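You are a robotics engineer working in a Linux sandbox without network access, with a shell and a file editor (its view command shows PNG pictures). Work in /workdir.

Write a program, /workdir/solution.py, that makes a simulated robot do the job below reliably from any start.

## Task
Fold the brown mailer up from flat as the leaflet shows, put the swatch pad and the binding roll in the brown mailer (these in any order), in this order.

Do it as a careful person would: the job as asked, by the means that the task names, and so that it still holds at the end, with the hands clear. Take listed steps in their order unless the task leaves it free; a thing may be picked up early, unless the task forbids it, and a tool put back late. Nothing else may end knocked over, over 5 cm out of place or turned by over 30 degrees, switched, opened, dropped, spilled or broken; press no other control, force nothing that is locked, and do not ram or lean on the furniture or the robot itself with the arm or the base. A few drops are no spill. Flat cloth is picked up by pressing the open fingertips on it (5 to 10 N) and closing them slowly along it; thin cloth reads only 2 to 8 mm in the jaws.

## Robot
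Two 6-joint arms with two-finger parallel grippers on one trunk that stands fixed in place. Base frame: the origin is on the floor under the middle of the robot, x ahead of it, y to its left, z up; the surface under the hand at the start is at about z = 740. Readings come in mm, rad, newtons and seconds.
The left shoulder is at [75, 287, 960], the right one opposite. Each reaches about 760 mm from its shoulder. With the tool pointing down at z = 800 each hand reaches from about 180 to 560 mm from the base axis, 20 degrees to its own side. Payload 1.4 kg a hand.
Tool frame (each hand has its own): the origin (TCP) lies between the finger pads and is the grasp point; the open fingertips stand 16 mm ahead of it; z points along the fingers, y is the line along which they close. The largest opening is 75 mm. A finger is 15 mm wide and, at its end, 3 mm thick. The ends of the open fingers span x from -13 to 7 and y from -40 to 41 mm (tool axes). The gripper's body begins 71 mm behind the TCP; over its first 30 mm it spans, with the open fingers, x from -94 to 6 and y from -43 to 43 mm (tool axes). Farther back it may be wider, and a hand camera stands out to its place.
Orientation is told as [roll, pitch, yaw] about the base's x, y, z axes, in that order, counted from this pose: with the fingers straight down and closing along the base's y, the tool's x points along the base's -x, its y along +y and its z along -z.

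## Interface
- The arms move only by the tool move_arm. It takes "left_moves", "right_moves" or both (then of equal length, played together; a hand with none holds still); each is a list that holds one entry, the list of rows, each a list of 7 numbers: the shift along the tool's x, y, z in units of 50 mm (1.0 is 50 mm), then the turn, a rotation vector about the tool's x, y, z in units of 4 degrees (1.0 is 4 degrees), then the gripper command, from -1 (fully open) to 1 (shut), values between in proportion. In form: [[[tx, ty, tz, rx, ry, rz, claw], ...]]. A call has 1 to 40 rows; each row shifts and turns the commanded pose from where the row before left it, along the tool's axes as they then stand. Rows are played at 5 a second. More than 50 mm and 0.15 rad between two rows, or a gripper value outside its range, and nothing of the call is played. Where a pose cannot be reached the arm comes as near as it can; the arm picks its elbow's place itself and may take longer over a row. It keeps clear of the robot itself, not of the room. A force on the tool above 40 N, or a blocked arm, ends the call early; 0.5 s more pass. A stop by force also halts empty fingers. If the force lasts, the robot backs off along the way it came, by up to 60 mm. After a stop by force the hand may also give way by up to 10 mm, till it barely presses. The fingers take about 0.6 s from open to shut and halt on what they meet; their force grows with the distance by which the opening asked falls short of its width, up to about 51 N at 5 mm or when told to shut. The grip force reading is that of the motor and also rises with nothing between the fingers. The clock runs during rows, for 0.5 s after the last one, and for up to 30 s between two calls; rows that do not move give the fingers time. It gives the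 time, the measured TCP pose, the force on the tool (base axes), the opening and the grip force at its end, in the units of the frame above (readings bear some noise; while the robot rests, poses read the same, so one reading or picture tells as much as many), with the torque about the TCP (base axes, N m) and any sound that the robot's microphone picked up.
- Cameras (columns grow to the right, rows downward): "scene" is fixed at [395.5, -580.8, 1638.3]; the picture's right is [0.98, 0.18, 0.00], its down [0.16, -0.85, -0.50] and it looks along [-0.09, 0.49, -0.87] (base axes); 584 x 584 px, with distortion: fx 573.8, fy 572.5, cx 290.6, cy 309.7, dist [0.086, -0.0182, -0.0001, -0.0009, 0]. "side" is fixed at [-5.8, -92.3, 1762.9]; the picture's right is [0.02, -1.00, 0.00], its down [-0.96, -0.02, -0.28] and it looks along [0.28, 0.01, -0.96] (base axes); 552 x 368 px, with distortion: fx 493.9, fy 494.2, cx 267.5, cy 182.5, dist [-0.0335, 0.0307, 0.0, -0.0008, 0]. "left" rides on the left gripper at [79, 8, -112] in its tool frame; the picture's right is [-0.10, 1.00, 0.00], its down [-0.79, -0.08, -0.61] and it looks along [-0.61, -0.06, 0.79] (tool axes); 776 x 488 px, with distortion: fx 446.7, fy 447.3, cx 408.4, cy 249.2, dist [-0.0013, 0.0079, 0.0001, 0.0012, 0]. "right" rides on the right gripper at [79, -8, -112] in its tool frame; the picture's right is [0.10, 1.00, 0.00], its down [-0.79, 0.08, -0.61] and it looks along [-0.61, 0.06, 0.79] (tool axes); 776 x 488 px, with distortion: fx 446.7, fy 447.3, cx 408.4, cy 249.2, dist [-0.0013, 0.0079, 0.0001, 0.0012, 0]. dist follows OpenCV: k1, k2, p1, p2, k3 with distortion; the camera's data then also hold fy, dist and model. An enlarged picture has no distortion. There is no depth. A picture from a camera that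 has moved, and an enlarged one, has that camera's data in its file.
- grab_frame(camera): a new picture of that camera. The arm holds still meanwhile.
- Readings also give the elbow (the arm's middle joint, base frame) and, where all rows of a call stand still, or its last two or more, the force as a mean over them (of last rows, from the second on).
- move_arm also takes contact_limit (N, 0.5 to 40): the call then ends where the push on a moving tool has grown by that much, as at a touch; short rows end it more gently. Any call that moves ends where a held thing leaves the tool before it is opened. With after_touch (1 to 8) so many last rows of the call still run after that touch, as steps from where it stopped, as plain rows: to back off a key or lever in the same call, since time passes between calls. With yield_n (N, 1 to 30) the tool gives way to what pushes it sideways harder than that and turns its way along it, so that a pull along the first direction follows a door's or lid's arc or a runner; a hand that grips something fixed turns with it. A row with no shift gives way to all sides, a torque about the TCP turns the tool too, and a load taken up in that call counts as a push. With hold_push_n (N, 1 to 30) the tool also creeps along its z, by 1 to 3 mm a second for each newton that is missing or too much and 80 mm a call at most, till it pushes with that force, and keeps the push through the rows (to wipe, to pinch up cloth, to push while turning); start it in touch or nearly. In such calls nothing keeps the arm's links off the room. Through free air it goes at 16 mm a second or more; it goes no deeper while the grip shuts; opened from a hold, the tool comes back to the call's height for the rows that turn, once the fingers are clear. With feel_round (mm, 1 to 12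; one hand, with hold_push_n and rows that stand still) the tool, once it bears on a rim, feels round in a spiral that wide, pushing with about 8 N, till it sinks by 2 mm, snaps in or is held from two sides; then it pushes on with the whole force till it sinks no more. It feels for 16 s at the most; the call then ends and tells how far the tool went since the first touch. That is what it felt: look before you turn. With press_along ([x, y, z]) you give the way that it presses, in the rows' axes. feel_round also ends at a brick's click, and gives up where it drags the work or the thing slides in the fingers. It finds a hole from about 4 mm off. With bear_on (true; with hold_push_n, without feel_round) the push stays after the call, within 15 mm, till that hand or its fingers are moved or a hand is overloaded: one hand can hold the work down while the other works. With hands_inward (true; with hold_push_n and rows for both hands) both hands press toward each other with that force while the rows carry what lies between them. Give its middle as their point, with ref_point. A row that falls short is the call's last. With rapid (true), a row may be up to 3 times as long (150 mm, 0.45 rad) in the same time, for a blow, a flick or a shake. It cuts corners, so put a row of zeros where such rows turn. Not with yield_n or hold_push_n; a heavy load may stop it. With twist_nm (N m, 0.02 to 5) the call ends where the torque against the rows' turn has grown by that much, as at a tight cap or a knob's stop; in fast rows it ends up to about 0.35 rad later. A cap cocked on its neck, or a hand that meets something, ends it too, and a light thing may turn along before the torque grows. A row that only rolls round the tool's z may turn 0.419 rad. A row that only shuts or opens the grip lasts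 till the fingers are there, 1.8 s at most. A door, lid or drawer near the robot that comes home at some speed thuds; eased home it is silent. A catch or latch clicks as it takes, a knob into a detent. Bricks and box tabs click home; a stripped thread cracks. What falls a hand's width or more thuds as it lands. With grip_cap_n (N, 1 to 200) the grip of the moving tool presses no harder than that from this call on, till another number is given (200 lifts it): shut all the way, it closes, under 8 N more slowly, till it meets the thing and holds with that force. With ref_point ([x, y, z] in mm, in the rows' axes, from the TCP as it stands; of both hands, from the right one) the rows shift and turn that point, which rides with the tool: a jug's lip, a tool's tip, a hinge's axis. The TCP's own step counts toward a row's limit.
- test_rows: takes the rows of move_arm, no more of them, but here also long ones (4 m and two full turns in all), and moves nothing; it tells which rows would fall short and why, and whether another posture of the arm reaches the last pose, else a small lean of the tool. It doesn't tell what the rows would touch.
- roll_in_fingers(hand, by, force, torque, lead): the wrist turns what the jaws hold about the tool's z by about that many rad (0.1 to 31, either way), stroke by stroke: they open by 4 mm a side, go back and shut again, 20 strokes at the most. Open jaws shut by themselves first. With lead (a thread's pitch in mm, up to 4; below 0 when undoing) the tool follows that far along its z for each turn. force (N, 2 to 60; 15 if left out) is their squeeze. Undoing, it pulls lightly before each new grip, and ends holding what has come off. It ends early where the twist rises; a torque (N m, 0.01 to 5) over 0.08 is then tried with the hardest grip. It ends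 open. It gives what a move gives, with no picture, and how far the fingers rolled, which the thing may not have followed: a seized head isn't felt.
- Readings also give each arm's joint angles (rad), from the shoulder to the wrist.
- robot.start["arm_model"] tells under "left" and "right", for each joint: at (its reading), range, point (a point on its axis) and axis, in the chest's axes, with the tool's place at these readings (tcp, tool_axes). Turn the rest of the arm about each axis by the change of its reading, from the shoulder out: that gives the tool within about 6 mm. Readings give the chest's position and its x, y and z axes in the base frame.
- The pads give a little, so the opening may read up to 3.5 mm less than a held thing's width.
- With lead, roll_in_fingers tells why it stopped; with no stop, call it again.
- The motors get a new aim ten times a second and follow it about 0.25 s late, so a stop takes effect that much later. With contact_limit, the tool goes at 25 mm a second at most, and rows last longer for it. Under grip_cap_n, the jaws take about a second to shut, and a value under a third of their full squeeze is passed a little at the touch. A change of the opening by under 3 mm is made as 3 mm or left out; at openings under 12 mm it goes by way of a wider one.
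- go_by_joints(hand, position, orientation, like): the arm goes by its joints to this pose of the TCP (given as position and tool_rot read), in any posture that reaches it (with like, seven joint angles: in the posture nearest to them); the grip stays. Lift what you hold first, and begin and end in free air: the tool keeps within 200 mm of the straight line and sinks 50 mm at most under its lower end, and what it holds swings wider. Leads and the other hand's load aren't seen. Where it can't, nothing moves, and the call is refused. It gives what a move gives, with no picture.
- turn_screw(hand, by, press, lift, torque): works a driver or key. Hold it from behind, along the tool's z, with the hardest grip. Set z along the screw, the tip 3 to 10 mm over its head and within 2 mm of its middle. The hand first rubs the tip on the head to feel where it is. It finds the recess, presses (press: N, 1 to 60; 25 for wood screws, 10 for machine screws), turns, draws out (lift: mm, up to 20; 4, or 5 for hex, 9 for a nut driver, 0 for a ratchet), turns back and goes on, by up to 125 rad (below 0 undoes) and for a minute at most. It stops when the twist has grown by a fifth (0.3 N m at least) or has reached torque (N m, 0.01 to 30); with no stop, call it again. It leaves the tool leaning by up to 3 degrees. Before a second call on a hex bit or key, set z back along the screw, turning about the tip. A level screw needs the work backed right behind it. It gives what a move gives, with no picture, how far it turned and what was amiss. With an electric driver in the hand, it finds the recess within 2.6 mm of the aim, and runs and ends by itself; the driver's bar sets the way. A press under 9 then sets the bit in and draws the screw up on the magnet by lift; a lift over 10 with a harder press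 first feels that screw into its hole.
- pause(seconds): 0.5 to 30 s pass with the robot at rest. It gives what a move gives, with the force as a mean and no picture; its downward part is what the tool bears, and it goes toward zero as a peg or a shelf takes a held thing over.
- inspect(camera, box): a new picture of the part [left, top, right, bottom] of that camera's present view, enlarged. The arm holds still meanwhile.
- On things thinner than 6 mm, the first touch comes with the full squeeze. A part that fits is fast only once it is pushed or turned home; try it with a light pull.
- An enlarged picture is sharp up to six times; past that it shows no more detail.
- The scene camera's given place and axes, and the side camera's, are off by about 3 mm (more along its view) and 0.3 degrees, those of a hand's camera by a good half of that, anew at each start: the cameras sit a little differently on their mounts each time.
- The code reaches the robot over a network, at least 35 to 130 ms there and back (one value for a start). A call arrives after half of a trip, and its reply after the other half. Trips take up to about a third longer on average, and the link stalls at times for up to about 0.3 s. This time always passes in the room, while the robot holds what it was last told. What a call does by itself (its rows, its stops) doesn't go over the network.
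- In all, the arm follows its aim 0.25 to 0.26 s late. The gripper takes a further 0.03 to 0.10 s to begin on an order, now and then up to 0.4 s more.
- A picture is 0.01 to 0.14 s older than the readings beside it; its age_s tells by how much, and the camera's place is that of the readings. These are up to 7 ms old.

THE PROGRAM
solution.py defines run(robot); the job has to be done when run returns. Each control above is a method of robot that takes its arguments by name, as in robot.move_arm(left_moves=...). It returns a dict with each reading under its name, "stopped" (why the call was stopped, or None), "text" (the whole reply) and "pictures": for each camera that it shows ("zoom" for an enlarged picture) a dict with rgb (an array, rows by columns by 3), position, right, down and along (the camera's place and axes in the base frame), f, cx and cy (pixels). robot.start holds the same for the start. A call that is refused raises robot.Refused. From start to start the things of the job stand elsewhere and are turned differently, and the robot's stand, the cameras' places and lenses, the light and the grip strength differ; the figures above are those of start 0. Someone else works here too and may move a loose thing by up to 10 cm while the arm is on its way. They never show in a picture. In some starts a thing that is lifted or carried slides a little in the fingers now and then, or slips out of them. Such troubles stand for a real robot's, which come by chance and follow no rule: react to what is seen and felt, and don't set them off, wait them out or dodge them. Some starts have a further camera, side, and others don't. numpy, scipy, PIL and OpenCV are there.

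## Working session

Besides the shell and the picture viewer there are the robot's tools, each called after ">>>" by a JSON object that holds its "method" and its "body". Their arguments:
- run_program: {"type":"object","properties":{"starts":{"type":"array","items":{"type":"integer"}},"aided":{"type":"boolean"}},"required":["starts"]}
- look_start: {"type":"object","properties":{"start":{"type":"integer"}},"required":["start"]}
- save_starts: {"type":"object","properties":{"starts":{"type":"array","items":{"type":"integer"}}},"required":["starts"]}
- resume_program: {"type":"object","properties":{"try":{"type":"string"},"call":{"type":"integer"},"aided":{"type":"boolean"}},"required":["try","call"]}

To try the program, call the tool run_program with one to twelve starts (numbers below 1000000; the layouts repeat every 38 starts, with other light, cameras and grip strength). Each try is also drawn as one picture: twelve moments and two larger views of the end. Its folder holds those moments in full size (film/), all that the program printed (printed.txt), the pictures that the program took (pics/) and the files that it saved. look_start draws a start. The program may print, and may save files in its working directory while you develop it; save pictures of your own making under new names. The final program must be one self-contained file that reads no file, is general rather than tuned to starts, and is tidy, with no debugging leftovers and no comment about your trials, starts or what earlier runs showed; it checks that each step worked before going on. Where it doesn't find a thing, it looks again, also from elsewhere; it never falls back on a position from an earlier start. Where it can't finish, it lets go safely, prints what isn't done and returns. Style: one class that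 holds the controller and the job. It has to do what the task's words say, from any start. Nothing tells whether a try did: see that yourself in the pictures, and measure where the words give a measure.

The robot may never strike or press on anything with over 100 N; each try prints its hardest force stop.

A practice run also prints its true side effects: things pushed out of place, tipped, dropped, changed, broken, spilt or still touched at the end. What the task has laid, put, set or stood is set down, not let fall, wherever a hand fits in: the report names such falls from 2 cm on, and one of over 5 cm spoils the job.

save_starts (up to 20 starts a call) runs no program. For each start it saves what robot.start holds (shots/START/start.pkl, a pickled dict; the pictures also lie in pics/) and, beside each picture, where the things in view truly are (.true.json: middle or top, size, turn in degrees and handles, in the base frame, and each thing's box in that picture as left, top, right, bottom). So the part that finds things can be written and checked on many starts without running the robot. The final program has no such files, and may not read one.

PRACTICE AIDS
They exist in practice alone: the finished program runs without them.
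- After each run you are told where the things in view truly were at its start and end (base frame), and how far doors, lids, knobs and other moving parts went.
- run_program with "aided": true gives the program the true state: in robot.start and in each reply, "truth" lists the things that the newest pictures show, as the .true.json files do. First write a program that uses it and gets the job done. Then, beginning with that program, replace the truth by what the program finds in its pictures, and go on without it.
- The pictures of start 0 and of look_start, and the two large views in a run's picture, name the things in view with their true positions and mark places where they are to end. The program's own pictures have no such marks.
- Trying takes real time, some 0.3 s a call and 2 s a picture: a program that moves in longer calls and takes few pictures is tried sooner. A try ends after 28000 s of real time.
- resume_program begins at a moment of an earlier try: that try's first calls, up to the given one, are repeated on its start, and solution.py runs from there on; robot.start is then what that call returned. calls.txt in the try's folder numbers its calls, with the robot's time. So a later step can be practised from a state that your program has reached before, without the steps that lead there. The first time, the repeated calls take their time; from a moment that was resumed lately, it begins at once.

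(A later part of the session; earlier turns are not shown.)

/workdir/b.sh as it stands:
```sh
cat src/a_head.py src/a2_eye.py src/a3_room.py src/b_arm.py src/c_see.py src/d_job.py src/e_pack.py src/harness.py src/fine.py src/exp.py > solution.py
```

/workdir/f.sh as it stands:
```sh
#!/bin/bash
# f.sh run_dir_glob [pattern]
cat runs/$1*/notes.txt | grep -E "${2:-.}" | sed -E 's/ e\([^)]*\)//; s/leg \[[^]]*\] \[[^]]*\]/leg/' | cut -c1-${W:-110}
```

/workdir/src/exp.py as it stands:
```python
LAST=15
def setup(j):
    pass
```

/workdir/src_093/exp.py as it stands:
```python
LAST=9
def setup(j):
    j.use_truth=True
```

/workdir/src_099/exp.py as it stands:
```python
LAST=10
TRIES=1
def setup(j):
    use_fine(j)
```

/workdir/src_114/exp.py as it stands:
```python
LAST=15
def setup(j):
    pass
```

```bash
cd /workdir; cat src/a2_eye.py src/a3_room.py
```

```text
def card_edges():
    """Points along every panel's rim: the panel's number, the flat point, the outward normal."""
    found = []
    for number, panel in enumerate(PANELS.values()):
        for a, b in zip(panel.corners, np.roll(panel.corners, -1, 0)):
            length = np.linalg.norm(b - a)
            normal = vec(a[1] - b[1], b[0] - a[0]) / length
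            normal *= np.sign(normal @ (a - panel.corners.mean(0)))
            for along in np.arange(3, length - 2, 5):
                found.append((number, *(a + (b - a) * along / length), CARD / 2, *normal, 0))
    found = np.array(found)
    return found[:, 0].astype(int), found[:, 1:4], found[:, 4:]


EDGE_PANEL, EDGE_POINT, EDGE_NORMAL = card_edges()


@lru_cache(64)
def stacked(angle_items):
    return [np.array(part) for part in zip(*fold(dict(angle_items)).values())]


def placed(pose, angles):
    """All panels' turns and shifts in the base frame, for a mailer at x, y and yaw."""
    turns, shifts = stacked(tuple(angles.items()))
    yaw = spin((0, 0, pose[2]))
    return yaw @ turns, shifts @ yaw.T + (pose[0], pose[1], TABLE)


def chroma_of(colour):
    return (colour[..., 0] - colour[..., 2]) / (colour[..., 0] + colour[..., 2] + 10)


def balanced(colour):
    """The picture with brightness and colour cast set by its bluest and its brownest part."""
    few = colour[::4, ::4]
    (red, green, blue), chroma = cv2.split(few), chroma_of(few) * (few[..., 1] > 40)
    gains = [usual / np.median(few[tint > 0.78 * np.percentile(tint, 98)], 0)
             for usual, tint in ((TABLE_COLOUR, -chroma * (green > 1.1 * red) * (blue < 1.5 * green)),
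                                 (CARD_COLOUR, chroma * (green > 0.68 * red) * (green < red)))
             if np.percentile(tint, 98) > 0.08]
    return colour * np.float32(np.mean(gains or [1], 0))


def view_of(picture):
    """A picture with its camera, and with what in it has the colour of card or of the table."""
    colour = balanced(cv2.GaussianBlur(picture['rgb'].astype(np.float32), (0, 0), 0.8))
    (red, green, blue), chroma = cv2.split(colour), chroma_of(colour)
    card = (chroma > 0.1) & (green > 0.62 * red) & (green < 0.94 * red)
    table = (chroma < -0.09) & (green > 0.62 * blue)
    return View(vec(*picture['position']),
                np.array([picture['right'], picture['down'], picture['along']], float),
                vec(picture['f'], picture.get('fy', picture['f'])),
                vec(picture['cx'], picture['cy']), picture.get('dist', np.zeros(5)),
                colour, card.astype(np.float32), table.astype(np.float32))


def project(view, points):
    """The pixels of points; those far outside the field of view get a pixel off the picture."""
    local = (points - view.position) @ view.axes.T
    flat = local[..., :2] / np.maximum(local[..., 2:], 1)
    x, y = flat[..., 0], flat[..., 1]
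    k1, k2, p1, p2, k3 = view.dist
    r2 = np.minimum(x * x + y * y, 2)
    bulge = 1 + r2 * (k1 + r2 * (k2 + r2 * k3))
    bent = np.stack([x * bulge + 2 * p1 * x * y + p2 * (r2 + 2 * x * x),
                     y * bulge + 2 * p2 * x * y + p1 * (r2 + 2 * y * y)], -1)
    return np.where(r2[..., None] < 2, bent, flat) * view.focal + view.centre


def sample(image, pixels):
    """The image's values at these pixels, 0 off the picture."""
    spots = np.clip(pixels, -9, 9999).astype(np.float32).reshape(-1, 2)
    padded = np.resize(spots, (len(spots) // 1000 + 1, 1000, 2))
    values = cv2.remap(image, padded, None, cv2.INTER_LINEAR)
    return values.reshape(-1, *image.shape[2:])[:len(spots)].reshape(*pixels.shape[:-1],
                                                                    *image.shape[2:])


def first_hit(eye, points, turns, shifts):
    """How far along the ray from the eye through each point (1 at the point) card is met."""
    nearest = np.full(len(points), np.inf)
    for panel, turn, shift in zip(PANELS.values(), turns, shifts):
        start, rays = (eye - shift) @ turn, (points - eye) @ turn
        far = (CARD / 2 - start[2]) / np.where(abs(rays[:, 2]) > 1e-9, rays[:, 2], 1e-9)
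        met = (far > 0) & inside(panel.corners, start + far[:, None] * rays)
        nearest = np.where(met, np.minimum(nearest, far), nearest)
    return nearest


def outline(view, pose, angles):
    """The rim points that form the card's outline: their numbers, and their flat points."""
    turns, shifts = placed(pose, angles)
    turn, shift = turns[EDGE_PANEL], shifts[EDGE_PANEL]
    eye = np.einsum('ni,nij->nj', view.position - shift, turn) - EDGE_POINT
    rim_shows = (eye * EDGE_NORMAL).sum(1) > 0
    flat = EDGE_POINT + np.outer(np.sign(eye[:, 2]) * np.where(rim_shows, -1, 1), UP * CARD / 2)
    clear = np.all([np.isinf(first_hit(view.position, np.einsum(
        'nij,nj->ni', turn, EDGE_POINT + out * EDGE_NORMAL) + shift, turns, shifts))
        for out in (1.5, 5)], 0)
    broadside = abs(eye[:, 2]) > 0.1 * np.linalg.norm(eye, axis=1)
    chosen = np.flatnonzero(clear & broadside)
    return chosen, flat[chosen]


def carried(pose, angles, chosen, flat):
    """Flat points of the chosen rim points' panels, in the base frame."""
    turns, shifts = placed(pose, angles)
    return np.einsum('nij,nj->ni', turns[EDGE_PANEL[chosen]], flat) + shifts[EDGE_PANEL[chosen]]


def find_edges(view, pose, angles, reach):
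    """Seeks the step from card to table across the expected outline, `reach` pixels each way."""
    chosen, flat = outline(view, pose, angles)
    normals = EDGE_NORMAL[chosen]
    at, out, along = (project(view, carried(pose, angles, chosen, flat + step))
                      for step in (0, normals, np.cross(normals, UP)))
    across = (along - at)[:, ::-1] * (1, -1)
    across *= (np.sign(((out - at) * across).sum(1))
               / (np.linalg.norm(across, axis=1) + 1e-9))[:, None]
    offsets = np.arange(-reach - 3, reach + 3.1, 0.5)
    line = at[:, None] + across[:, None] * offsets[:, None]
    warmth = sample(view.colour[..., 0] - view.colour[..., 2], line)
    drop = ((warmth[:, 4:-8] - warmth[:, 8:-4]) * sample(view.card, line[:, :-12])
            * sample(view.table, line[:, 12:]))
    best = np.clip(drop.argmax(1), 1, drop.shape[1] - 2)
    before, peak, after = (drop[np.arange(len(at)), best + k] for k in (-1, 0, 1))
    finer = np.clip((before - after) / (2 * (before - 2 * peak + after) - 1e-6), -1, 1)
    pixels = at + across * (offsets[6:-6][best] + finer / 2)[:, None]
    seen = peak > 12
    return Edges(chosen[seen], flat[seen], pixels[seen], across[seen])


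def misfit(view, pose, angles, edges):
    """How many pixels each found edge lies from where this mailer would have it."""
    at = project(view, carried(pose, angles, edges.chosen, edges.flat))
    return ((at - edges.pixels) * edges.across).sum(1)


def nudged(view, change):
    """The view with its camera turned (degrees) and shifted (mm) a little."""
    return view._replace(axes=spin(change[:3]) @ view.axes, position=view.position + change[3:])


def align(view, pose, angles, camera_doubt, pose_doubt, angle_doubt, reaches):
    """Fits camera, pose and crease angles to the edges in a view, each within its doubt."""
    names = list(angle_doubt)
    doubt = np.r_[np.repeat(camera_doubt, 3), np.repeat(pose_doubt, (2, 1)),
                  list(angle_doubt.values())]

    def unpack(x):
        x = x * doubt
        return (nudged(view, x[:6]), pose + x[6:9],
                {**angles, **{name: angles.get(name, 0) + d for name, d in zip(names, x[9:])}})

    x = np.zeros(len(doubt))
    for reach in reaches:
        edges = find_edges(*unpack(x), reach)
        for _ in range(3):
            off = misfit(*unpack(x), edges)
            slopes = np.array([misfit(*unpack(x + 0.01 * step), edges) - off
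                               for step in np.eye(len(x))]) / 0.01
            weighted = slopes / (1 + (5 * off / reach) ** 2) / reach
            x = x - np.linalg.solve(weighted @ slopes.T + np.eye(len(x)), weighted @ off + x)
    good = abs(misfit(*unpack(x), edges)) < 1.5
    spread = doubt * np.sqrt(np.diag(np.linalg.inv(weighted @ slopes.T + np.eye(len(x)))))
    return Fit(*unpack(x), Edges(*(part[good] for part in edges)), spread[6:9],
               dict(zip(names, spread[9:])))


def hangs_on(name, crease):
    return name is not None and (name == crease or hangs_on(PANELS[name].parent, crease))


def silhouette(view, pose, angles):
    """Which pixels the mailer would cover, in a picture of a quarter of the size."""
    covered = np.zeros_like(view.card[::4, ::4])
    for panel, turn, shift in zip(PANELS.values(), *placed(pose, angles)):
        pixels = project(view, panel.corners @ turn.T[:2] + CARD / 2 * turn[:, 2] + shift)
        cv2.fillConvexPoly(covered, np.int32(pixels.clip(-9999, 9999)), 1, shift=2)
    return covered


def rim_score(view, pose, angles, chosen):
    """The share of these rim points at which the picture steps from card to something else."""
    points = np.array([carried(pose, angles, chosen, EDGE_POINT[chosen] + out * EDGE_NORMAL[chosen])
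                       for out in (-3.5, 3.5)])
    shown = first_hit(view.position, points[0], *placed(pose, angles)) > 0.98
    pixels = project(view, points)
    inner, outer = sample(view.colour, pixels)
    step = np.linalg.norm(inner - outer, axis=1) / (np.linalg.norm(inner + outer, axis=1) + 1)
    return np.mean(np.minimum(step / 0.1, 1) * shown * outer.any(1) * sample(view.card, pixels[0]))


def seek_angle(view, pose, angles, crease):
    """The angle of a crease that best explains the picture."""
    chosen = np.flatnonzero(np.array([hangs_on(name, crease) for name in PANELS])[EDGE_PANEL])
    tried = np.arange(-80, 140, 3.0) if 'ear' in crease else np.arange(0, 110, 1.5)
    trials = [{**angles, crease: angle} for angle in tried]
    covers = np.array([silhouette(view, pose, trial) for trial in trials])
    changing = (covers.sum((1, 2)) - covers.min(0).sum()).max()
    scores = ((covers * (view.card - view.table)[::4, ::4]).sum((1, 2)) / max(changing, 200)
              + [rim_score(view, pose, trial, chosen) for trial in trials]
              - abs(tried - angles.get(crease, 0)) / 1000)
    return tried[scores.argmax()]


def outline_scores(view, pose, angles, turns, shifts):
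    """For rigid moves of the mailer, the share of its outline that parts card from table."""
    chosen, flat = (part[::3] for part in outline(view, pose, angles))
    pairs = np.array([carried(pose, angles, chosen, flat + out * EDGE_NORMAL[chosen])
                      for out in (-9, 9)])
    sign = cv2.GaussianBlur(view.card - view.table, (0, 0), 2)
    scores = []
    for first in range(0, len(turns), 2000):
        moved = (pairs @ turns[first:first + 2000, None].swapaxes(-1, -2)
                 + shifts[first:first + 2000, None, None])
        inner, outer = sample(sign, project(view, moved)).swapaxes(0, 1)
        scores.append((np.minimum(inner, -outer) + (inner - outer) / 4).mean(1) / 1.5)
    return np.concatenate(scores)


def lattice(*spans):
    """All combinations of values, each from minus to plus its span in the given steps."""
    axes = [np.arange(-(span // step), span // step + 1) * step for span, step in spans]
    return np.stack(np.meshgrid(*axes), -1).reshape(-1, len(spans)).astype(float)


def seek_mailer(view, pose, angles, far, turned):
    """The best pose of the mailer within that far and that many degrees, with its score."""
    for moves in (lattice((far, 14), (far, 14), (turned, 5)), lattice((9, 3), (9, 3), (3, 1))):
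        turns = Rotation.from_euler('z', moves[:, 2:], degrees=True).as_matrix()
        centre = vec(pose[0], pose[1], 0)
        scores = outline_scores(view, pose, angles, turns,
                                centre - turns @ centre + moves * (1, 1, 0))
        pose = pose + moves[scores.argmax()]
    return pose, scores.max()


def seek_camera(view, pose):
    """The view with its camera turned so that it best shows the flat blank at this pose."""
    for moves in (lattice((7.5, 1.5), (7.5, 1.5), (6, 3)), lattice((1, 0.5), (1, 0.5), (2, 1))):
        turns = view.axes.T @ Rotation.from_rotvec(moves, degrees=True).as_matrix() @ view.axes
        scores = outline_scores(view, pose, {}, turns, view.position - turns @ view.position)
        view = view._replace(axes=view.axes @ turns[scores.argmax()])
    return view


def agreement(view, pose, angles):
    """The share of the expected outline that the picture bears out, where it can tell."""
    chosen, flat = outline(view, pose, angles)
    inner, outer = (project(view, carried(pose, angles, chosen, flat + out * EDGE_NORMAL[chosen]))
                    for out in (-6, 6))
    right = (sample(view.card, inner) * sample(view.table, outer)).sum()
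    wrong = np.maximum(sample(view.table, inner),
                       sample(view.card, inner) * sample(view.card, outer)).sum()
    return (right + 8) / (right + wrong + 8)


def read_mailer(view, pose, angles, creases):
    """Fits the mailer's pose and crease angles to a view; these creases may lie anywhere."""
    loose = {name: 3 for name, angle in angles.items() if angle}
    fit = align(view, pose, angles, (0.25, 1), (4, 1.5), {**loose, **dict.fromkeys(creases, 8)},
                (16, 8, 4))
    if len(fit.edges.chosen) > 25:
        pose = fit.pose
    for crease in creases:
        angles = {**angles, crease: seek_angle(view, pose, angles, crease)}
    if not creases:
        return fit
    return align(view, pose, angles, (0.25, 1), (3, 1), {**loose, **dict.fromkeys(creases, 4)},
                 (8, 4))


def cells(xs, ys, z):
    return np.stack(np.broadcast_arrays(xs[:, None], ys, z), -1)


def seek_thing(view, name, centre, far):
    """The pose of the thing that best matches a view within that far, and how well (0 to 1)."""
    ticks = np.arange(-far - 60, far + 61, 2.0)
    plane = cells(centre[0] + ticks, centre[1] + ticks, TABLE + THINGS[name][2])
    colour = sample(view.colour, project(view, plane))
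    (red, green, blue), chroma = cv2.split(colour), chroma_of(colour)
    offsets = cells(*[np.arange(-60, 61, 2.0)] * 2, 0)

    def match(mask, *parts):
        template = sum(weight * where / where.sum() for weight, where in parts)
        return cv2.matchTemplate(np.float32(mask), np.float32(template), cv2.TM_CCORR)

    def roll_scores(_):
        radius = np.linalg.norm(offsets, axis=-1)
        return match((red > 1.5 * green) & (red > 1.3 * blue), (-0.3, radius < 11),
                     (1, (radius > 15) & (radius < 27)), (-0.5, (radius > 28) & (radius < 34)))

    def pad_scores(yaw):
        along, across, _ = np.moveaxis(abs(offsets @ spin((0, 0, yaw))), -1, 0)
        beyond = np.maximum(along - 46.5, across - 26.5)
        band = (beyond < 0) & (along < 17)
        white = match(np.clip((green - 115) / 40, 0, 1) * (abs(chroma) < 0.1), (-0.3, band),
                      (1, (beyond < 0) & (along > 18)), (-0.6, (beyond > 1) & (beyond < 7)))
        return white * np.minimum(match((blue > 1.25 * green) & (green < 95), (4, band)), 1)

    yaws = np.arange(0, 180, 4 if far < 150 else 10) if name == PAD else [0]
    scores = np.array(list(map(pad_scores if name == PAD else roll_scores, yaws)))
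    best, row, column = np.unravel_index(scores.argmax(), scores.shape)
    return vec(*plane[row + 30, column + 30, :2], yaws[best]), scores.max()


def filled(corners):
    """Points spread over a convex polygon and along its rim."""
    corners, grid = np.array(corners, float), lattice((330, 10), (330, 10))
    rim = [np.linspace(a, b, int(np.linalg.norm(b - a) / 8) + 1, endpoint=False)
           for a, b in zip(corners, np.roll(corners, -1, 0))]
    return np.pad(np.vstack([grid[inside(corners, grid)], *rim]), ((0, 0), (0, 1)))


def moved(points, pose):
    """The points of something that lies on the table at x, y and yaw, in the base frame."""
    return points @ spin((0, 0, pose[2])).T + (pose[0], pose[1], TABLE)


def piled(points, heights):
    return np.vstack([points + height * UP for height in heights])


def nearness(area, pose, points, margin):
    """How far each point comes inside this margin round an area of the mailer's frame."""
    local = (points - (pose[0], pose[1], TABLE)) @ spin((0, 0, pose[2]))
    return np.maximum(margin - area.query(local, distance_upper_bound=margin)[0], 0)


@lru_cache
def hand_balls(opening):
    """Balls that enclose a hand: their centres in the tool's frame, and their radii."""
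    finger = ((0, -3, 12, 6), (-3, -2.5, -6, 9), (-19, -2.5, -6, 9), (-7, 1, -29, 13),
              (-36, 1, -29, 13), (-12, 5, -56, 18), (-40, 5, -56, 18), (-68, 5, -56, 18))
    balls = np.array([(x, s * (opening / 2 + y), z, r) for x, y, z, r in finger for s in (1, -1)]
                     + [(x, y, -85, 22) for x in (-75, -18) for y in (-22, 22)]
                     + [(-44, 0, -135, 32), (-44, 0, -180, 45), (86, 0, -124, 24)])
    return balls[:, :3], balls[:, 3]


HAND_HULL = np.vstack([np.linspace((x, s * y, z), (far_x, s * far_y, far_z), 6) for s in (1, -1)
                       for x, y, z, far_x, far_y, far_z in ((7, 43, 16, 8, 68, -68),
                                                            (-13, 43, 16, -94, 68, -68),
                                                            (104, 20, -112, 100, 20, -135))])
PANEL_POINTS = [filled(panel.corners) for panel in PANELS.values()]
FOOTPRINTS = {ROLL: filled([27 * spin((0, 0, angle))[0, :2] for angle in range(0, 360, 30)]),
              PAD: filled([(46.5, 26.5), (46.5, -26.5), (-46.5, -26.5), (-46.5, 26.5)])}

# Areas of the mailer's frame: the flat blank, where the hands sweep no higher than the things
# before and while the right side is raised, where they come near anything taller, where the
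# finished box goes, and the corners of what has to lie on the table.
BLANK = cKDTree(np.vstack(PANEL_POINTS))
LOW_SWEEP = cKDTree(np.vstack([BLANK.data, filled([(-30, 100), (-30, -240), (-66, -240), (-135, -165),
                                                   (-170, -100), (-170, 100)])]))
SIDE_SWEEP = cKDTree(filled([(66, -100), (62, -230), (25, -290), (-50, -290), (-66, -230),
                             (-66, -100)]))
HIGH_SWEEP = cKDTree(filled([(58, 180), (58, -180), (38, -312), (-130, -318), (-190, -250),
                             (-190, 250), (-130, 318), (38, 312)]))
PACKING_ROOM = filled([(-90, 100), (-90, -130), (40, -130), (110, -185), (300, -185), (300, 100)])
FOOTING = np.array([(u, v, 0) for u, v in ((-64, 103), (-64, -103), (0, 235), (0, -235), (200, 0))])


def chest_gap(place, turn):
    """How far a hand could still move toward the robot; the chest's upper edge is bevelled."""
    x, _, z = (place + HAND_HULL @ turn.T).T
    return (x - CHEST_FRONT + 4 * np.maximum(z - CHEST_TOP, 0)).min()


def card_points(pose, angles):
    return np.vstack([points @ turn.T + shift
                      for points, turn, shift in zip(PANEL_POINTS, *placed(pose, angles))])


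def map_table(views, known):
    """The table's edges, the spots where something unknown stands, and these with a margin."""
    def solid(mask):
        mask = cv2.morphologyEx(np.uint8(mask), cv2.MORPH_OPEN, np.ones((3, 3)))
        _, parts, sizes, _ = cv2.connectedComponentsWithStats(mask)
        return (mask > 0) & (sizes[parts, cv2.CC_STAT_AREA] > 50)

    spots = cells(np.arange(60, 860, 5.0), np.arange(-560, 640, 5.0), TABLE)
    seen = bare = 0
    for view in views:
        near = np.linalg.norm(spots - view.position, axis=-1) < 2.6 * (view.position[2] - TABLE)
        colour = sample(view.colour, project(view, spots))
        bluest = np.percentile(np.append(chroma_of(view.colour)[view.table > 0], 0), 25)
        table = (sample(view.table, project(view, spots)) > 0.5) & (chroma_of(colour) < 0.55 * bluest)
        seen += near & (table | (colour[..., 1] > 75))
        bare += near & table
    covered = cKDTree(known).query(spots, distance_upper_bound=15)[0] < 15
    sure = solid((bare > 1) & (bare > 0.6 * seen))
    _, parts = cv2.connectedComponents(np.uint8(sure | covered))
    edges = ConvexHull(spots[sure & np.isin(parts, parts[covered])][:, :2]).equations
    open_edges = edges[(edges[:, 0] < 0.15) & (edges[:, 1] > -0.15)]
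    taken = solid((bare < 0.3 * seen) & ~covered & (inset(open_edges, spots) > 12))
    return edges, spots[taken], spots[cv2.dilate(np.uint8(taken), np.ones((5, 5))) > 0]


def inset(edges, points):
    """How far points lie inside the table's edges."""
    return -(points[..., :2] @ edges[:, :2].T + edges[:, 2]).max(-1)
```

```bash
cd /workdir; for s in 0 11 20 31; do echo $s; python3 smoke.py 115_$s 2 2>&1 | tail -2; done; printf 'LAST=2\ndef setup(j):\n    pass\n' > src/exp.py; sh b.sh; cat smoke.py | head -30
```

```text
0

resume 115_start0 [['60', '104.0'], ['61', '104.1']]
11

resume 115_start11 [['104', '182.7'], ['105', '182.8']]
20

resume 115_start20 [['82', '136.4'], ['83', '136.5']]
31

resume 115_start31 [['64', '107.3'], ['65', '107.4']]
"""smoke.py run stage: runs solution.py against a kinematic fake from that checkpoint; prints the call to resume from"""
import sys,pickle,glob,os,runpy,numpy as np,cv2
from scipy.spatial.transform import Rotation
R=sys.argv[1].split('_');d=os.path.abspath(glob.glob(f'runs/{int(R[0]):03d}_'+('start'+R[1] if R[1:] else '*'))[0]);S=pickle.load(open(d+'/states.pkl','rb'))[int(sys.argv[2])]
pics=pickle.load(open('shots/25/start.pkl','rb'))['pictures'];FD=np.diag([-1.,1,-1])
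class Fake:
    class Refused(Exception): pass
    def __init__(s):
        s.P={h:(p,(S['order'][h]['v'] if isinstance(S['order'][h],dict) else S['order'][h])[1]) for h,p in zip(('left','right'),S['_pos'])};s.g=dict(S['opening']);s.t=S['_clock'];s.start=s.rep()
        if s.t==0: s.start=pickle.load(open('/workdir/shots/25/start.pkl','rb'))
    def rep(s):
        r={'stopped':None,'clock':s.t,'text':'','pictures':{}}
        for h in s.P: r.update({h+'_position':s.P[h][0],h+'_tool_rot':Rotation.from_matrix(s.P[h][1]@FD).as_euler('xyz'),h+'_grip_width':max(s.g[h],9),h+'_finger_force':10,h+'_wrist_force':(0,0,0),h+'_moment':(0,0,0)})
        return r
    def move_arm(s,**k):
        for h in s.P:
            for r in k.get(h+'_moves',[[]])[0]:
                r=np.array(r);assert np.linalg.norm(r[:3])<=1 and np.linalg.norm(r[3:6])*4<=8.59
                p,R=s.P[h];s.P[h]=p+R@r[:3]*50,R@cv2.Rodrigues(np.radians(r[3:6]*4))[0];s.g[h]=(1-r[6])*37.5
        s.t+=.7+.2*max(len(v[0]) for n,v in k.items() if 'moves' in n);return s.rep()
    def pause(s,seconds): s.t+=seconds;return s.rep()
    def grab_frame(s,camera):
        p=dict(pics[camera if camera in pics else 'scene'])
        if camera in s.P: m=S['mount'][camera];x,R=s.P[camera];A=m[1]@R.T;p.update(position=x+R@m[0],right=A[0],down=A[1],along=A[2])
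        return {'pictures':{camera:p},'text':'','stopped':None,'clock':s.t}
os.makedirs('/tmp/smoke',exist_ok=True);os.chdir('/tmp/smoke');open('notes.txt','w').close()
f=Fake();runpy.run_path('/workdir/solution.py')['run'](f);t=open('notes.txt').read()
print(t[t.index('EXC'):][:400] if 'EXC' in t else f'ok {f.t-S["_clock"]:.0f} s, {len(t)} chars')
print('resume',os.path.basename(d),[l.split()[:2] for l in open(d+'/calls.txt') if abs(float(l.split()[1])-S['_clock'])<.7])
```

>>> {"method": "resume_program", "body": {"try": "115_start0", "call": 61, "aided": true}}

```text
start 0: the program ran to its end; ended at 478 s after 164 calls; force stops 2, the hardest at 40 N; side effects: mailer is still touched; picture: runs/116_start0/film.png
truly, at the start (base frame, mm): brown mailer middle [264.0, 113.0, 741.0], turned -97.0 degrees; swatch pad middle [365.0, -191.0, 752.0], turned 107.0 degrees; brown mailer inside top [268.0, 113.0, 743.0], turned -97.0 degrees; binding roll middle [259.0, -192.0, 756.0], turned -101.0 degrees; brown mailer front wall middle [171.0, 124.0, 741.0], turned to 0.0 degrees (shut 90.0, open 0.0); brown mailer right outer wall middle [248.0, -18.0, 741.0], turned to 0.0 degrees (shut 90.0, open 0.0); brown mailer back wall middle [356.0, 102.0, 741.0], turned to -0.0 degrees (shut 90.0, open 0.0); tray middle [289.0, -385.0, 767.0], turned -90.0 degrees; brown mailer right front ear middle [157.0, -4.0, 741.0], turned to -0.0 degrees (shut 90.0, open 0.0); brown mailer right wall top middle [244.0, -51.0, 741.0], turned to 0.0 degrees (shut 90.0, open 0.0); brown mailer right back ear middle [340.0, -25.0, 741.0], turned to 0.0 degrees (shut 90.0, open 0.0); brown mailer right inner wall middle [240.0, -82.0, 741.0], turned to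 0.0 degrees (shut 90.0, open 0.0); brown mailer left outer wall middle [279.0, 245.0, 741.0], turned to 0.0 degrees (shut 90.0, open 0.0); brown mailer left front ear middle [188.0, 252.0, 741.0], turned to -0.0 degrees (shut 90.0, open 0.0); brown mailer left back ear middle [370.0, 230.0, 741.0], turned to 0.0 degrees (shut 90.0, open 0.0); brown mailer lid middle [447.0, 91.0, 741.0], turned to -0.0 degrees (shut 90.0, open 0.0)
truly, at the end (base frame, mm): brown mailer middle [395.0, 138.0, 741.0], turned -84.0 degrees; swatch pad middle [365.0, -191.0, 752.0], turned 107.0 degrees; brown mailer inside top [399.0, 139.0, 743.0], turned -84.0 degrees; binding roll middle [259.0, -192.0, 756.0], turned -101.0 degrees; brown mailer front wall middle [304.0, 129.0, 749.0], turned to 15.4 degrees (shut 90.0, open 0.0); brown mailer right outer wall middle [408.0, 6.0, 742.0], turned to 0.2 degrees (shut 90.0, open 0.0); brown mailer right front ear middle [317.0, 2.0, 749.0], turned to 0.3 degrees (shut 90.0, open 0.0); brown mailer left back ear middle [474.0, 275.0, 744.0], turned to 1.0 degrees (shut 90.0, open 0.0); brown mailer right wall top middle [411.0, -26.0, 742.0], turned to -0.2 degrees (shut 90.0, open 0.0); brown mailer left outer wall middle [382.0, 270.0, 742.0], turned to 0.0 degrees (shut 90.0, open 0.0); brown mailer left wall top middle [379.0, 302.0, 742.0], turned to 0.1 degrees (shut 90.0, open 0.0); brown mailer back wall middle [488.0, 147.0, 743.0], turned to 3.3 degrees (shut 90.0, open 0.0); brown mailer right back ear middle [499.0, 19.0, 743.0], turned to 0.3 degrees (shut 90.0, open 0.0); brown mailer right inner wall middle [414.0, -58.0, 742.0], turned to -0.1 degrees (shut 90.0, open 0.0); brown mailer left inner wall middle [376.0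, 334.0, 742.0], turned to -0.1 degrees (shut 90.0, open 0.0); brown mailer left lid wing middle [569.0, 269.0, 747.0], turned to 0.2 degrees (shut 90.0, open 0.0)
truly, parts that move: brown mailer front wall turns from 90 (shut) to 0 (open) degrees: 0 at the start, 0 to 35.6 on the way, 15.4 at the end; brown mailer right outer wall turns from 90 (shut) to 0 (open) degrees: 0 at the start, 0 to 0.6 on the way, 0.2 at the end; brown mailer back wall turns from 90 (shut) to 0 (open) degrees: -0 at the start, -0.1 to 22.2 on the way, 3.3 at the end; brown mailer right front ear turns from 90 (shut) to 0 (open) degrees: -0 at the start, -0 to 0.4 on the way, 0.3 at the end; brown mailer right wall top turns from 90 (shut) to 0 (open) degrees: 0 at the start, -0.2 to 0.4 on the way, -0.2 at the end; brown mailer right back ear turns from 90 (shut) to 0 (open) degrees: 0 at the start, 0 to 0.4 on the way, 0.3 at the end; brown mailer right inner wall turns from 90 (shut) to 0 (open) degrees: 0 at the start, -0.1 to 0 on the way, -0.1 at the end; brown mailer left outer wall turns from 90 (shut) to 0 (open) degrees: 0 at the start, 0 to 0.9 on the way, 0 at the end
```

>>> {"method": "resume_program", "body": {"try": "115_start20", "call": 83, "aided": true}}

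```text
start 20: the program ran to its end; ended at 494 s after 166 calls; force stops 0; side effects: mailer is still touched; picture: runs/117_start20/film.png
truly, at the start (base frame, mm): brown mailer middle [426.0, 260.0, 741.0], turned -70.0 degrees; swatch pad middle [574.0, -34.0, 752.0], turned 54.0 degrees; brown mailer inside top [430.0, 261.0, 743.0], turned -70.0 degrees; binding roll middle [428.0, -23.0, 756.0], turned -144.0 degrees; brown mailer front wall middle [339.0, 228.0, 741.0], turned to 0.0 degrees (shut 90.0, open 0.0); brown mailer left front ear middle [296.0, 349.0, 741.0], turned to -0.0 degrees (shut 90.0, open 0.0); brown mailer left outer wall middle [381.0, 384.0, 741.0], turned to 0.0 degrees (shut 90.0, open 0.0); brown mailer right front ear middle [383.0, 108.0, 741.0], turned to -0.0 degrees (shut 90.0, open 0.0); cloth middle [480.0, -579.0, 741.0], its own corners [[345.0, -392.0, 741.0], [346.0, -752.0, 742.0], [606.0, -761.0, 741.0], [606.0, -401.0, 741.0]], 100% lying open; brown mailer left wall top middle [370.0, 415.0, 741.0], turned to 0.0 degrees (shut 90.0, open 0.0); brown mailer right outer wall middle [471.0, 135.0, 741.0], turned to 0.0 degrees (shut 90.0, open 0.0); brown mailer left inner wall middle [359.0, 445.0, 741.0], turned to 0.0 degrees (shut 90.0, open 0.0); tray middle [489.0, -235.0, 767.0], turned -90.0 degrees; brown mailer back wall middle [514.0, 291.0, 741.0], turned to -0.0 degrees (shut 90.0, open 0.0); brown mailer right wall top middle [482.0, 105.0, 741.0], turned to 0.0 degrees (shut 90.0, open 0.0); brown mailer left back ear middle [469.0, 412.0, 741.0], turned to 0.0 degrees (shut 90.0, open 0.0)
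truly, at the end (base frame, mm): brown mailer middle [441.0, 216.0, 741.0], turned -80.0 degrees; swatch pad middle [574.0, -34.0, 752.0], turned 54.0 degrees; brown mailer inside top [445.0, 217.0, 743.0], turned -80.0 degrees; binding roll middle [371.0, -68.0, 756.0], turned -100.0 degrees; brown mailer front wall middle [351.0, 200.0, 749.0], turned to 14.1 degrees (shut 90.0, open 0.0); brown mailer right outer wall middle [465.0, 86.0, 742.0], turned to 0.1 degrees (shut 90.0, open 0.0); brown mailer right front ear middle [375.0, 74.0, 748.0], turned to 0.1 degrees (shut 90.0, open 0.0); brown mailer left back ear middle [509.0, 359.0, 745.0], turned to 1.3 degrees (shut 90.0, open 0.0); brown mailer right wall top middle [470.0, 54.0, 742.0], turned to -0.0 degrees (shut 90.0, open 0.0); brown mailer left outer wall middle [418.0, 347.0, 742.0], turned to 0.0 degrees (shut 90.0, open 0.0); brown mailer left wall top middle [412.0, 379.0, 742.0], turned to 0.1 degrees (shut 90.0, open 0.0); brown mailer back wall middle [533.0, 233.0, 745.0], turned to 6.9 degrees (shut 90.0, open 0.0); brown mailer right inner wall middle [476.0, 23.0, 742.0], turned to -0.1 degrees (shut 90.0, open 0.0); brown mailer right back ear middle [554.0, 106.0, 745.0], turned to 0.2 degrees (shut 90.0, open 0.0); brown mailer left inner wall middle [406.0, 410.0, 742.0], turned to -0.1 degrees (shut 90.0, open 0.0); brown mailer left lid wing middle [604.0, 361.0, 754.0], turned to -0.2 degrees (shut 90.0, open 0.0)
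truly, parts that move: brown mailer front wall turns from 90 (shut) to 0 (open) degrees: 0 at the start, 0 to 36 on the way, 14.1 at the end; brown mailer left front ear turns from 90 (shut) to 0 (open) degrees: -0 at the start, -0 to 0.2 on the way, 0.2 at the end; brown mailer left outer wall turns from 90 (shut) to 0 (open) degrees: 0 at the start, 0 to 0.9 on the way, 0 at the end; brown mailer right front ear turns from 90 (shut) to 0 (open) degrees: -0 at the start, -0 to 0.2 on the way, 0.1 at the end; brown mailer left wall top turns from 90 (shut) to 0 (open) degrees: 0 at the start, 0 to 0.4 on the way, 0.1 at the end; brown mailer right outer wall turns from 90 (shut) to 0 (open) degrees: 0 at the start, 0 to 0.5 on the way, 0.1 at the end; brown mailer left inner wall turns from 90 (shut) to 0 (open) degrees: 0 at the start, -0.1 to 0 on the way, -0.1 at the end; brown mailer back wall turns from 90 (shut) to 0 (open) degrees: -0 at the start, -0.2 to 25.7 on the way, 6.9 at the end
```

```bash
cd /workdir; W=130 ./f.sh 116_start0 | grep -v "saw" | head -110
```

```text
resumed /workdir/runs/115_start0/states.pkl 2
== stage 2 at 105.2
[109] look0 n55 a0.97 : l(-88,62,86) F(-3,2,0) g74/0   
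[112] down 2 [-49.1  67.6   9.1]: l(-86,67,10) F(-1,-1,23) g74/0   
[118] down 2 [-51.6  66.3   8.5]: l(-89,66,10) F(-3,-3,26) g74/0   
[121] probe2.5 [-52.5  65.1   9.1]: l(-82,65,9) F(-2,-1,22) g58/0   
[123] probe1.3 [-52.7  65.1   9.1]: l(-82,65,9) F(-2,-2,23) g59/0   
[125] probe0.1 [-52.7  64.9   9.1]: l(-85,65,9) F(-1,-2,23) g65/12   
[128] TROUBLE a move ended early (stopped in row 7 (left hand): the force on the tool passed its limit at 40 N (the readings are f
[134] look1 n201 a0.96 front:-0/0: l(-73,220,146) F(0,0,-1) g60/0   
[134] RETRY front: l(-73,220,146) F(0,0,-1) g60/0   
[138] look2 n59 a0.95 : l(-87,62,84) F(-1,1,0) g75/0   
[142] down 2 [-51.7  65.9   7.1]: l(-89,66,9) F(-3,-5,24) g74/0   
[144] probe2.5 [-51.8  66.    7.4]: l(-82,66,8) F(-2,-3,24) g61/0   
[147] probe1.3 [-52.4  66.1   7.4]: l(-81,66,7) F(-1,-1,24) g58/0   
[150] probe0.1 [-53.2  66.8   7.4]: l(-84,67,7) F(-3,-2,22) g61/7   
[152] probe-1.1 [-49.8  65.9   7.9]: l(-83,66,7) F(-4,-2,25) g67/14   
[154] probe-2.3 [-51.3  66.7   6.8]: l(-85,67,5) F(-3,-1,28) g67/13   
[155] roll-2 [-56.1  67.2   5.8]: l(-89,67,5) F(-11,-1,26) g66/20   
[157] roll3 [-55.5  67.8   6.2]: l(-88,68,8) F(-11,-3,29) g66/19 front=5 M[3 0 0] 
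[160] TROUBLE a move ended early (stopped in row 3 (left hand): the force on the tool passed its limit at 40 N (the readings are f
[165] look3 n211 a0.96 front:-0/0: l(-75,218,148) F(0,0,1) g50/0   
[165] RETRY front: l(-75,218,148) F(0,0,1) g50/0   
[169] look4 n60 a0.95 : l(-83,61,84) F(-2,1,0) g74/0   
[173] down 2 [-45.8  64.4   8.5]: l(-83,64,9) F(-3,-1,23) g74/0   
[179] down 2 [-49.3  66.    8.4]: l(-87,66,9) F(-2,-2,22) g74/0   
[184] down 2 [-52.2  66.6   8.1]: l(-89,67,9) F(-1,-1,24) g74/0   
[186] probe2.5 [-53.4  66.5   8.3]: l(-83,67,8) F(-2,-2,21) g59/0   
[189] probe1.3 [-53.   66.5   8.5]: l(-84,67,8) F(-2,-1,22) g62/13   
[191] probe0.1 [-52.5  66.1   8.6]: l(-84,66,7) F(-1,0,22) g63/13   
[196] down 2 [-47.3  66.    8.7]: l(-85,66,9) F(-2,-2,24) g74/0  M[5 1 0] 
[199] probe2.5 [-48.   66.7   8.5]: l(-78,67,8) F(-1,-2,26) g59/0  M[ 4  0 -1] 
[201] probe1.3 [-47.5  65.6   9.1]: l(-80,66,8) F(-2,-2,25) g64/15  M[4 0 0] 
[203] probe0.1 [-46.8  66.1   9. ]: l(-79,66,8) F(-3,-2,25) g64/10  M[5 0 0] 
[209] down 2 [-43.7  65.1   8.8]: l(-81,65,9) F(-2,-2,25) g74/0  M[ 7  3 -1] 
[211] probe2.5 [-44.3  65.1   8.5]: l(-74,65,8) F(-1,-2,24) g59/0  M[ 7  3 -1] 
[213] probe1.3 [-43.1  64.9   9.1]: l(-76,65,8) F(-3,0,25) g65/14  M[ 7  3 -1] 
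[216] probe0.1 [-43.3  65.6   8.7]: l(-76,66,7) F(-3,-3,27) g65/13  M[ 7  3 -1] 
[217] roll0 [-48.8  65.7   7.1]: l(-81,66,7) F(-10,-1,24) g65/20  M[ 7  3 -1] 
[218] roll5 [-50.1  66.5   7.5]: l(-82,66,10) F(-9,-3,29) g65/18 front=6 M[ 7  3 -1] 
[219] roll10 [-52.8  65.9   7.4]: l(-85,66,13) F(-11,-2,29) g64/18 front=12 M[ 7  3 -1] 
[222] roll14 [-64.   65.9   9.4]: l(-90,66,17) F(-8,-1,18) g55/20 front=17 M[ 7  3 -1] 
[223] roll19 [-66.2  66.7  10.4]: l(-92,66,20) F(-12,-2,26) g55/20 front=21 M[ 7  3 -1] 
[224] roll24 [-67.4  66.8  12.5]: l(-92,66,25) F(-12,0,25) g55/20 front=26 M[ 8  3 -1] 
[226] roll28 [-68.9  66.3  14.5]: l(-92,66,29) F(-12,-2,29) g54/18 front=30 M[ 8  3 -1] 
[227] roll33 [-69.2  65.7  16.2]: l(-91,65,32) F(-11,0,26) g54/18 front=36 M[ 8  3 -1] 
[238] look5 n205 a0.97 front:15/15: l(-81,214,147) F(0,0,0) g75/0 front=15  
[251] hold: r(-20,52,7) F(-1,-2,15) g0/38   
[254] look6 n70 a0.94 : l(85,111,87) F(-3,1,-1) g75/0   
[258] down 2 [ 53.2 114.8   9. ]: l(91,115,11) F(1,-1,25) g75/0   
[264] down 2 [ 48.6 114.4   8.8]: l(86,114,11) F(2,-1,25) g74/0   
[266] probe2.5 [ 48.8 114.7   9.2]: l(80,115,11) F(0,-1,24) g63/0   
[268] probe1.3 [ 48.8 115.7   9. ]: l(80,116,10) F(0,-2,24) g62/0   
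[271] probe0.1 [ 49.  115.5   9.1]: l(80,115,9) F(0,-2,23) g62/3   
[283] probe-1.1 [ 48.3 115.2   9. ]: l(84,115,9) F(2,0,21) g71/11   
[295] probe-2.3 [ 48.2 115.5   9.1]: l(84,115,8) F(2,0,24) g71/11   
[296] roll-2 [ 52.1 116.8   9.3]: l(87,116,9) F(7,-1,30) g70/18   
[298] roll3 [ 51.9 115.6   8.3]: l(87,115,11) F(8,-1,28) g70/19 back=7  
[299] roll8 [ 53.3 115.4   8.5]: l(88,115,15) F(8,1,28) g70/17 back=13  
[300] roll14 [ 55.  115.8   9.2]: l(88,115,19) F(9,1,29) g69/18 back=21 Lbe=2  
[302] roll19 [ 57.8 115.5  10.8]: l(82,116,20) F(5,2,28) g52/0 back=4  
[310] look7 n58 a0.95 back:3/4: l(62,109,90) F(1,0,-1) g75/0   
[310] RETRY back: l(62,109,90) F(1,0,-1) g75/0   
[313] look8 n63 a0.92 : l(81,110,87) F(-3,0,0) g75/0   
[317] down 4 [ 52.6 115.6   8.8]: l(90,115,12) F(2,-1,25) g74/0   
[322] down 4 [ 49.4 114.7   9.1]: l(87,114,13) F(-1,0,26) g75/0   
[325] probe4.5 [ 50.1 116.1   8.9]: l(81,116,12) F(0,-3,26) g63/0   
[327] probe3.3 [ 49.5 115.9   9.2]: l(81,116,11) F(-1,-1,24) g62/0 Lbe=0  
[339] probe2.1 [ 49.7 115.8   8.9]: l(85,116,11) F(1,-1,25) g70/14   
[351] probe0.9 [ 49.5 116.2   8.9]: l(85,116,10) F(-1,-2,26) g70/14   
[352] roll1 [ 53.3 116.6   8.9]: l(88,116,11) F(7,-1,28) g70/18   
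[354] roll6 [ 53.3 116.    8.1]: l(88,115,13) F(7,-1,28) g69/19 back=10  
[356] roll11 [ 61.2 114.8   8.8]: l(91,115,16) F(6,1,26) g62/15 back=16  
[357] roll16 [ 74.8 113.7  12.3]: l(99,114,22) F(10,3,24) g52/0 back=20 Lbe=2  
[366] look9 n56 a0.94 back:2/3: l(62,110,90) F(0,0,-1) g75/0 back=3  
[366] RETRY back: l(62,110,90) F(0,0,-1) g75/0   
[368] look10 n67 a0.93 : l(82,110,88) F(-3,1,1) g75/0   
[373] down 4 [ 52.4 115.2   8.5]: l(90,115,12) F(0,-1,25) g74/0   
[378] down 4 [ 48.7 114.8   8.9]: l(86,115,12) F(0,0,27) g74/0   
[380] probe3.9 [ 48.9 115.1   8.8]: l(80,115,11) F(1,0,22) g62/0   
[383] probe2.7 [ 49.1 115.3   8.6]: l(81,115,10) F(-1,1,22) g63/0   
[395] probe1.5 [ 48.6 115.5   8.5]: l(84,115,10) F(1,0,24) g71/13   
[407] probe0.3 [ 48.6 115.1   8.3]: l(84,115,9) F(2,-1,24) g71/11 Lbe=0  
[408] roll0 [ 52.8 116.8   8.2]: l(88,116,10) F(4,-2,28) g70/20   
[409] roll5 [ 53.4 115.8   8.2]: l(88,115,13) F(7,0,28) g70/18 back=10  
[411] roll10 [ 57.7 115.6   8.4]: l(90,115,16) F(7,1,27) g66/16 back=16  
[412] roll15 [ 65.1 114.6  10.1]: l(94,115,20) F(8,1,26) g60/15 back=21 Lbe=2  
[413] roll20 [ 75.3 110.9  12.9]: l(98,111,23) F(9,1,26) g49/0 back=3  
[422] look11 n57 a0.94 back:2/3: l(65,112,90) F(0,1,0) g74/0   
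[422] RETRY back: l(65,112,90) F(0,1,0) g74/0   
[424] look12 n66 a0.92 : l(83,111,87) F(-3,1,0) g74/0   
[428] down 4 [ 52.1 115.1   8.3]: l(89,115,11) F(-1,0,25) g74/0   
[434] down 4 [ 48.9 113.6   8.4]: l(86,113,11) F(2,0,24) g74/0   
[436] probe3.9 [ 49.2 115.4   8.8]: l(80,115,11) F(0,-1,26) g62/0   
[439] probe2.7 [ 48.8 115.2   8.8]: l(80,115,10) F(0,-1,25) g62/0 Lbe=0  
[450] probe1.5 [ 48.6 115.6   8.9]: l(84,115,10) F(0,-1,26) g71/12   
[462] probe0.3 [ 48.3 115.    8.4]: l(84,115,9) F(2,-2,25) g71/12   
[463] roll0 [ 51.7 116.3   7.6]: l(87,116,9) F(7,-2,28) g71/20   
[465] roll5 [ 51.8 115.5   7. ]: l(87,115,11) F(7,-1,28) g71/18 back=10  
[466] roll10 [ 53.4 115.5   7.7]: l(88,115,15) F(7,1,30) g70/18 back=16  
[468] roll15 [ 59.4 113.9   9. ]: l(90,114,19) F(9,0,26) g64/14 back=22 Lbe=3  
[469] roll20 [ 61.5 114.1  10.6]: l(85,114,20) F(5,1,31) g51/0 back=3 Lbe=1  
[478] look13 n59 a0.94 back:2/3: l(66,113,88) F(1,0,-1) g74/0   
[478] RETRY back: l(66,113,88) F(1,0,-1) g74/0   
EXC Trouble the crease of the back panel does not stay folded ['break_creases:1678', 'bend:1026']
[478] end: l(66,113,88) F(1,0,-1) g74/0   
[478] end: r(-18,51,6) F(-2,0,15) g0/38   
```

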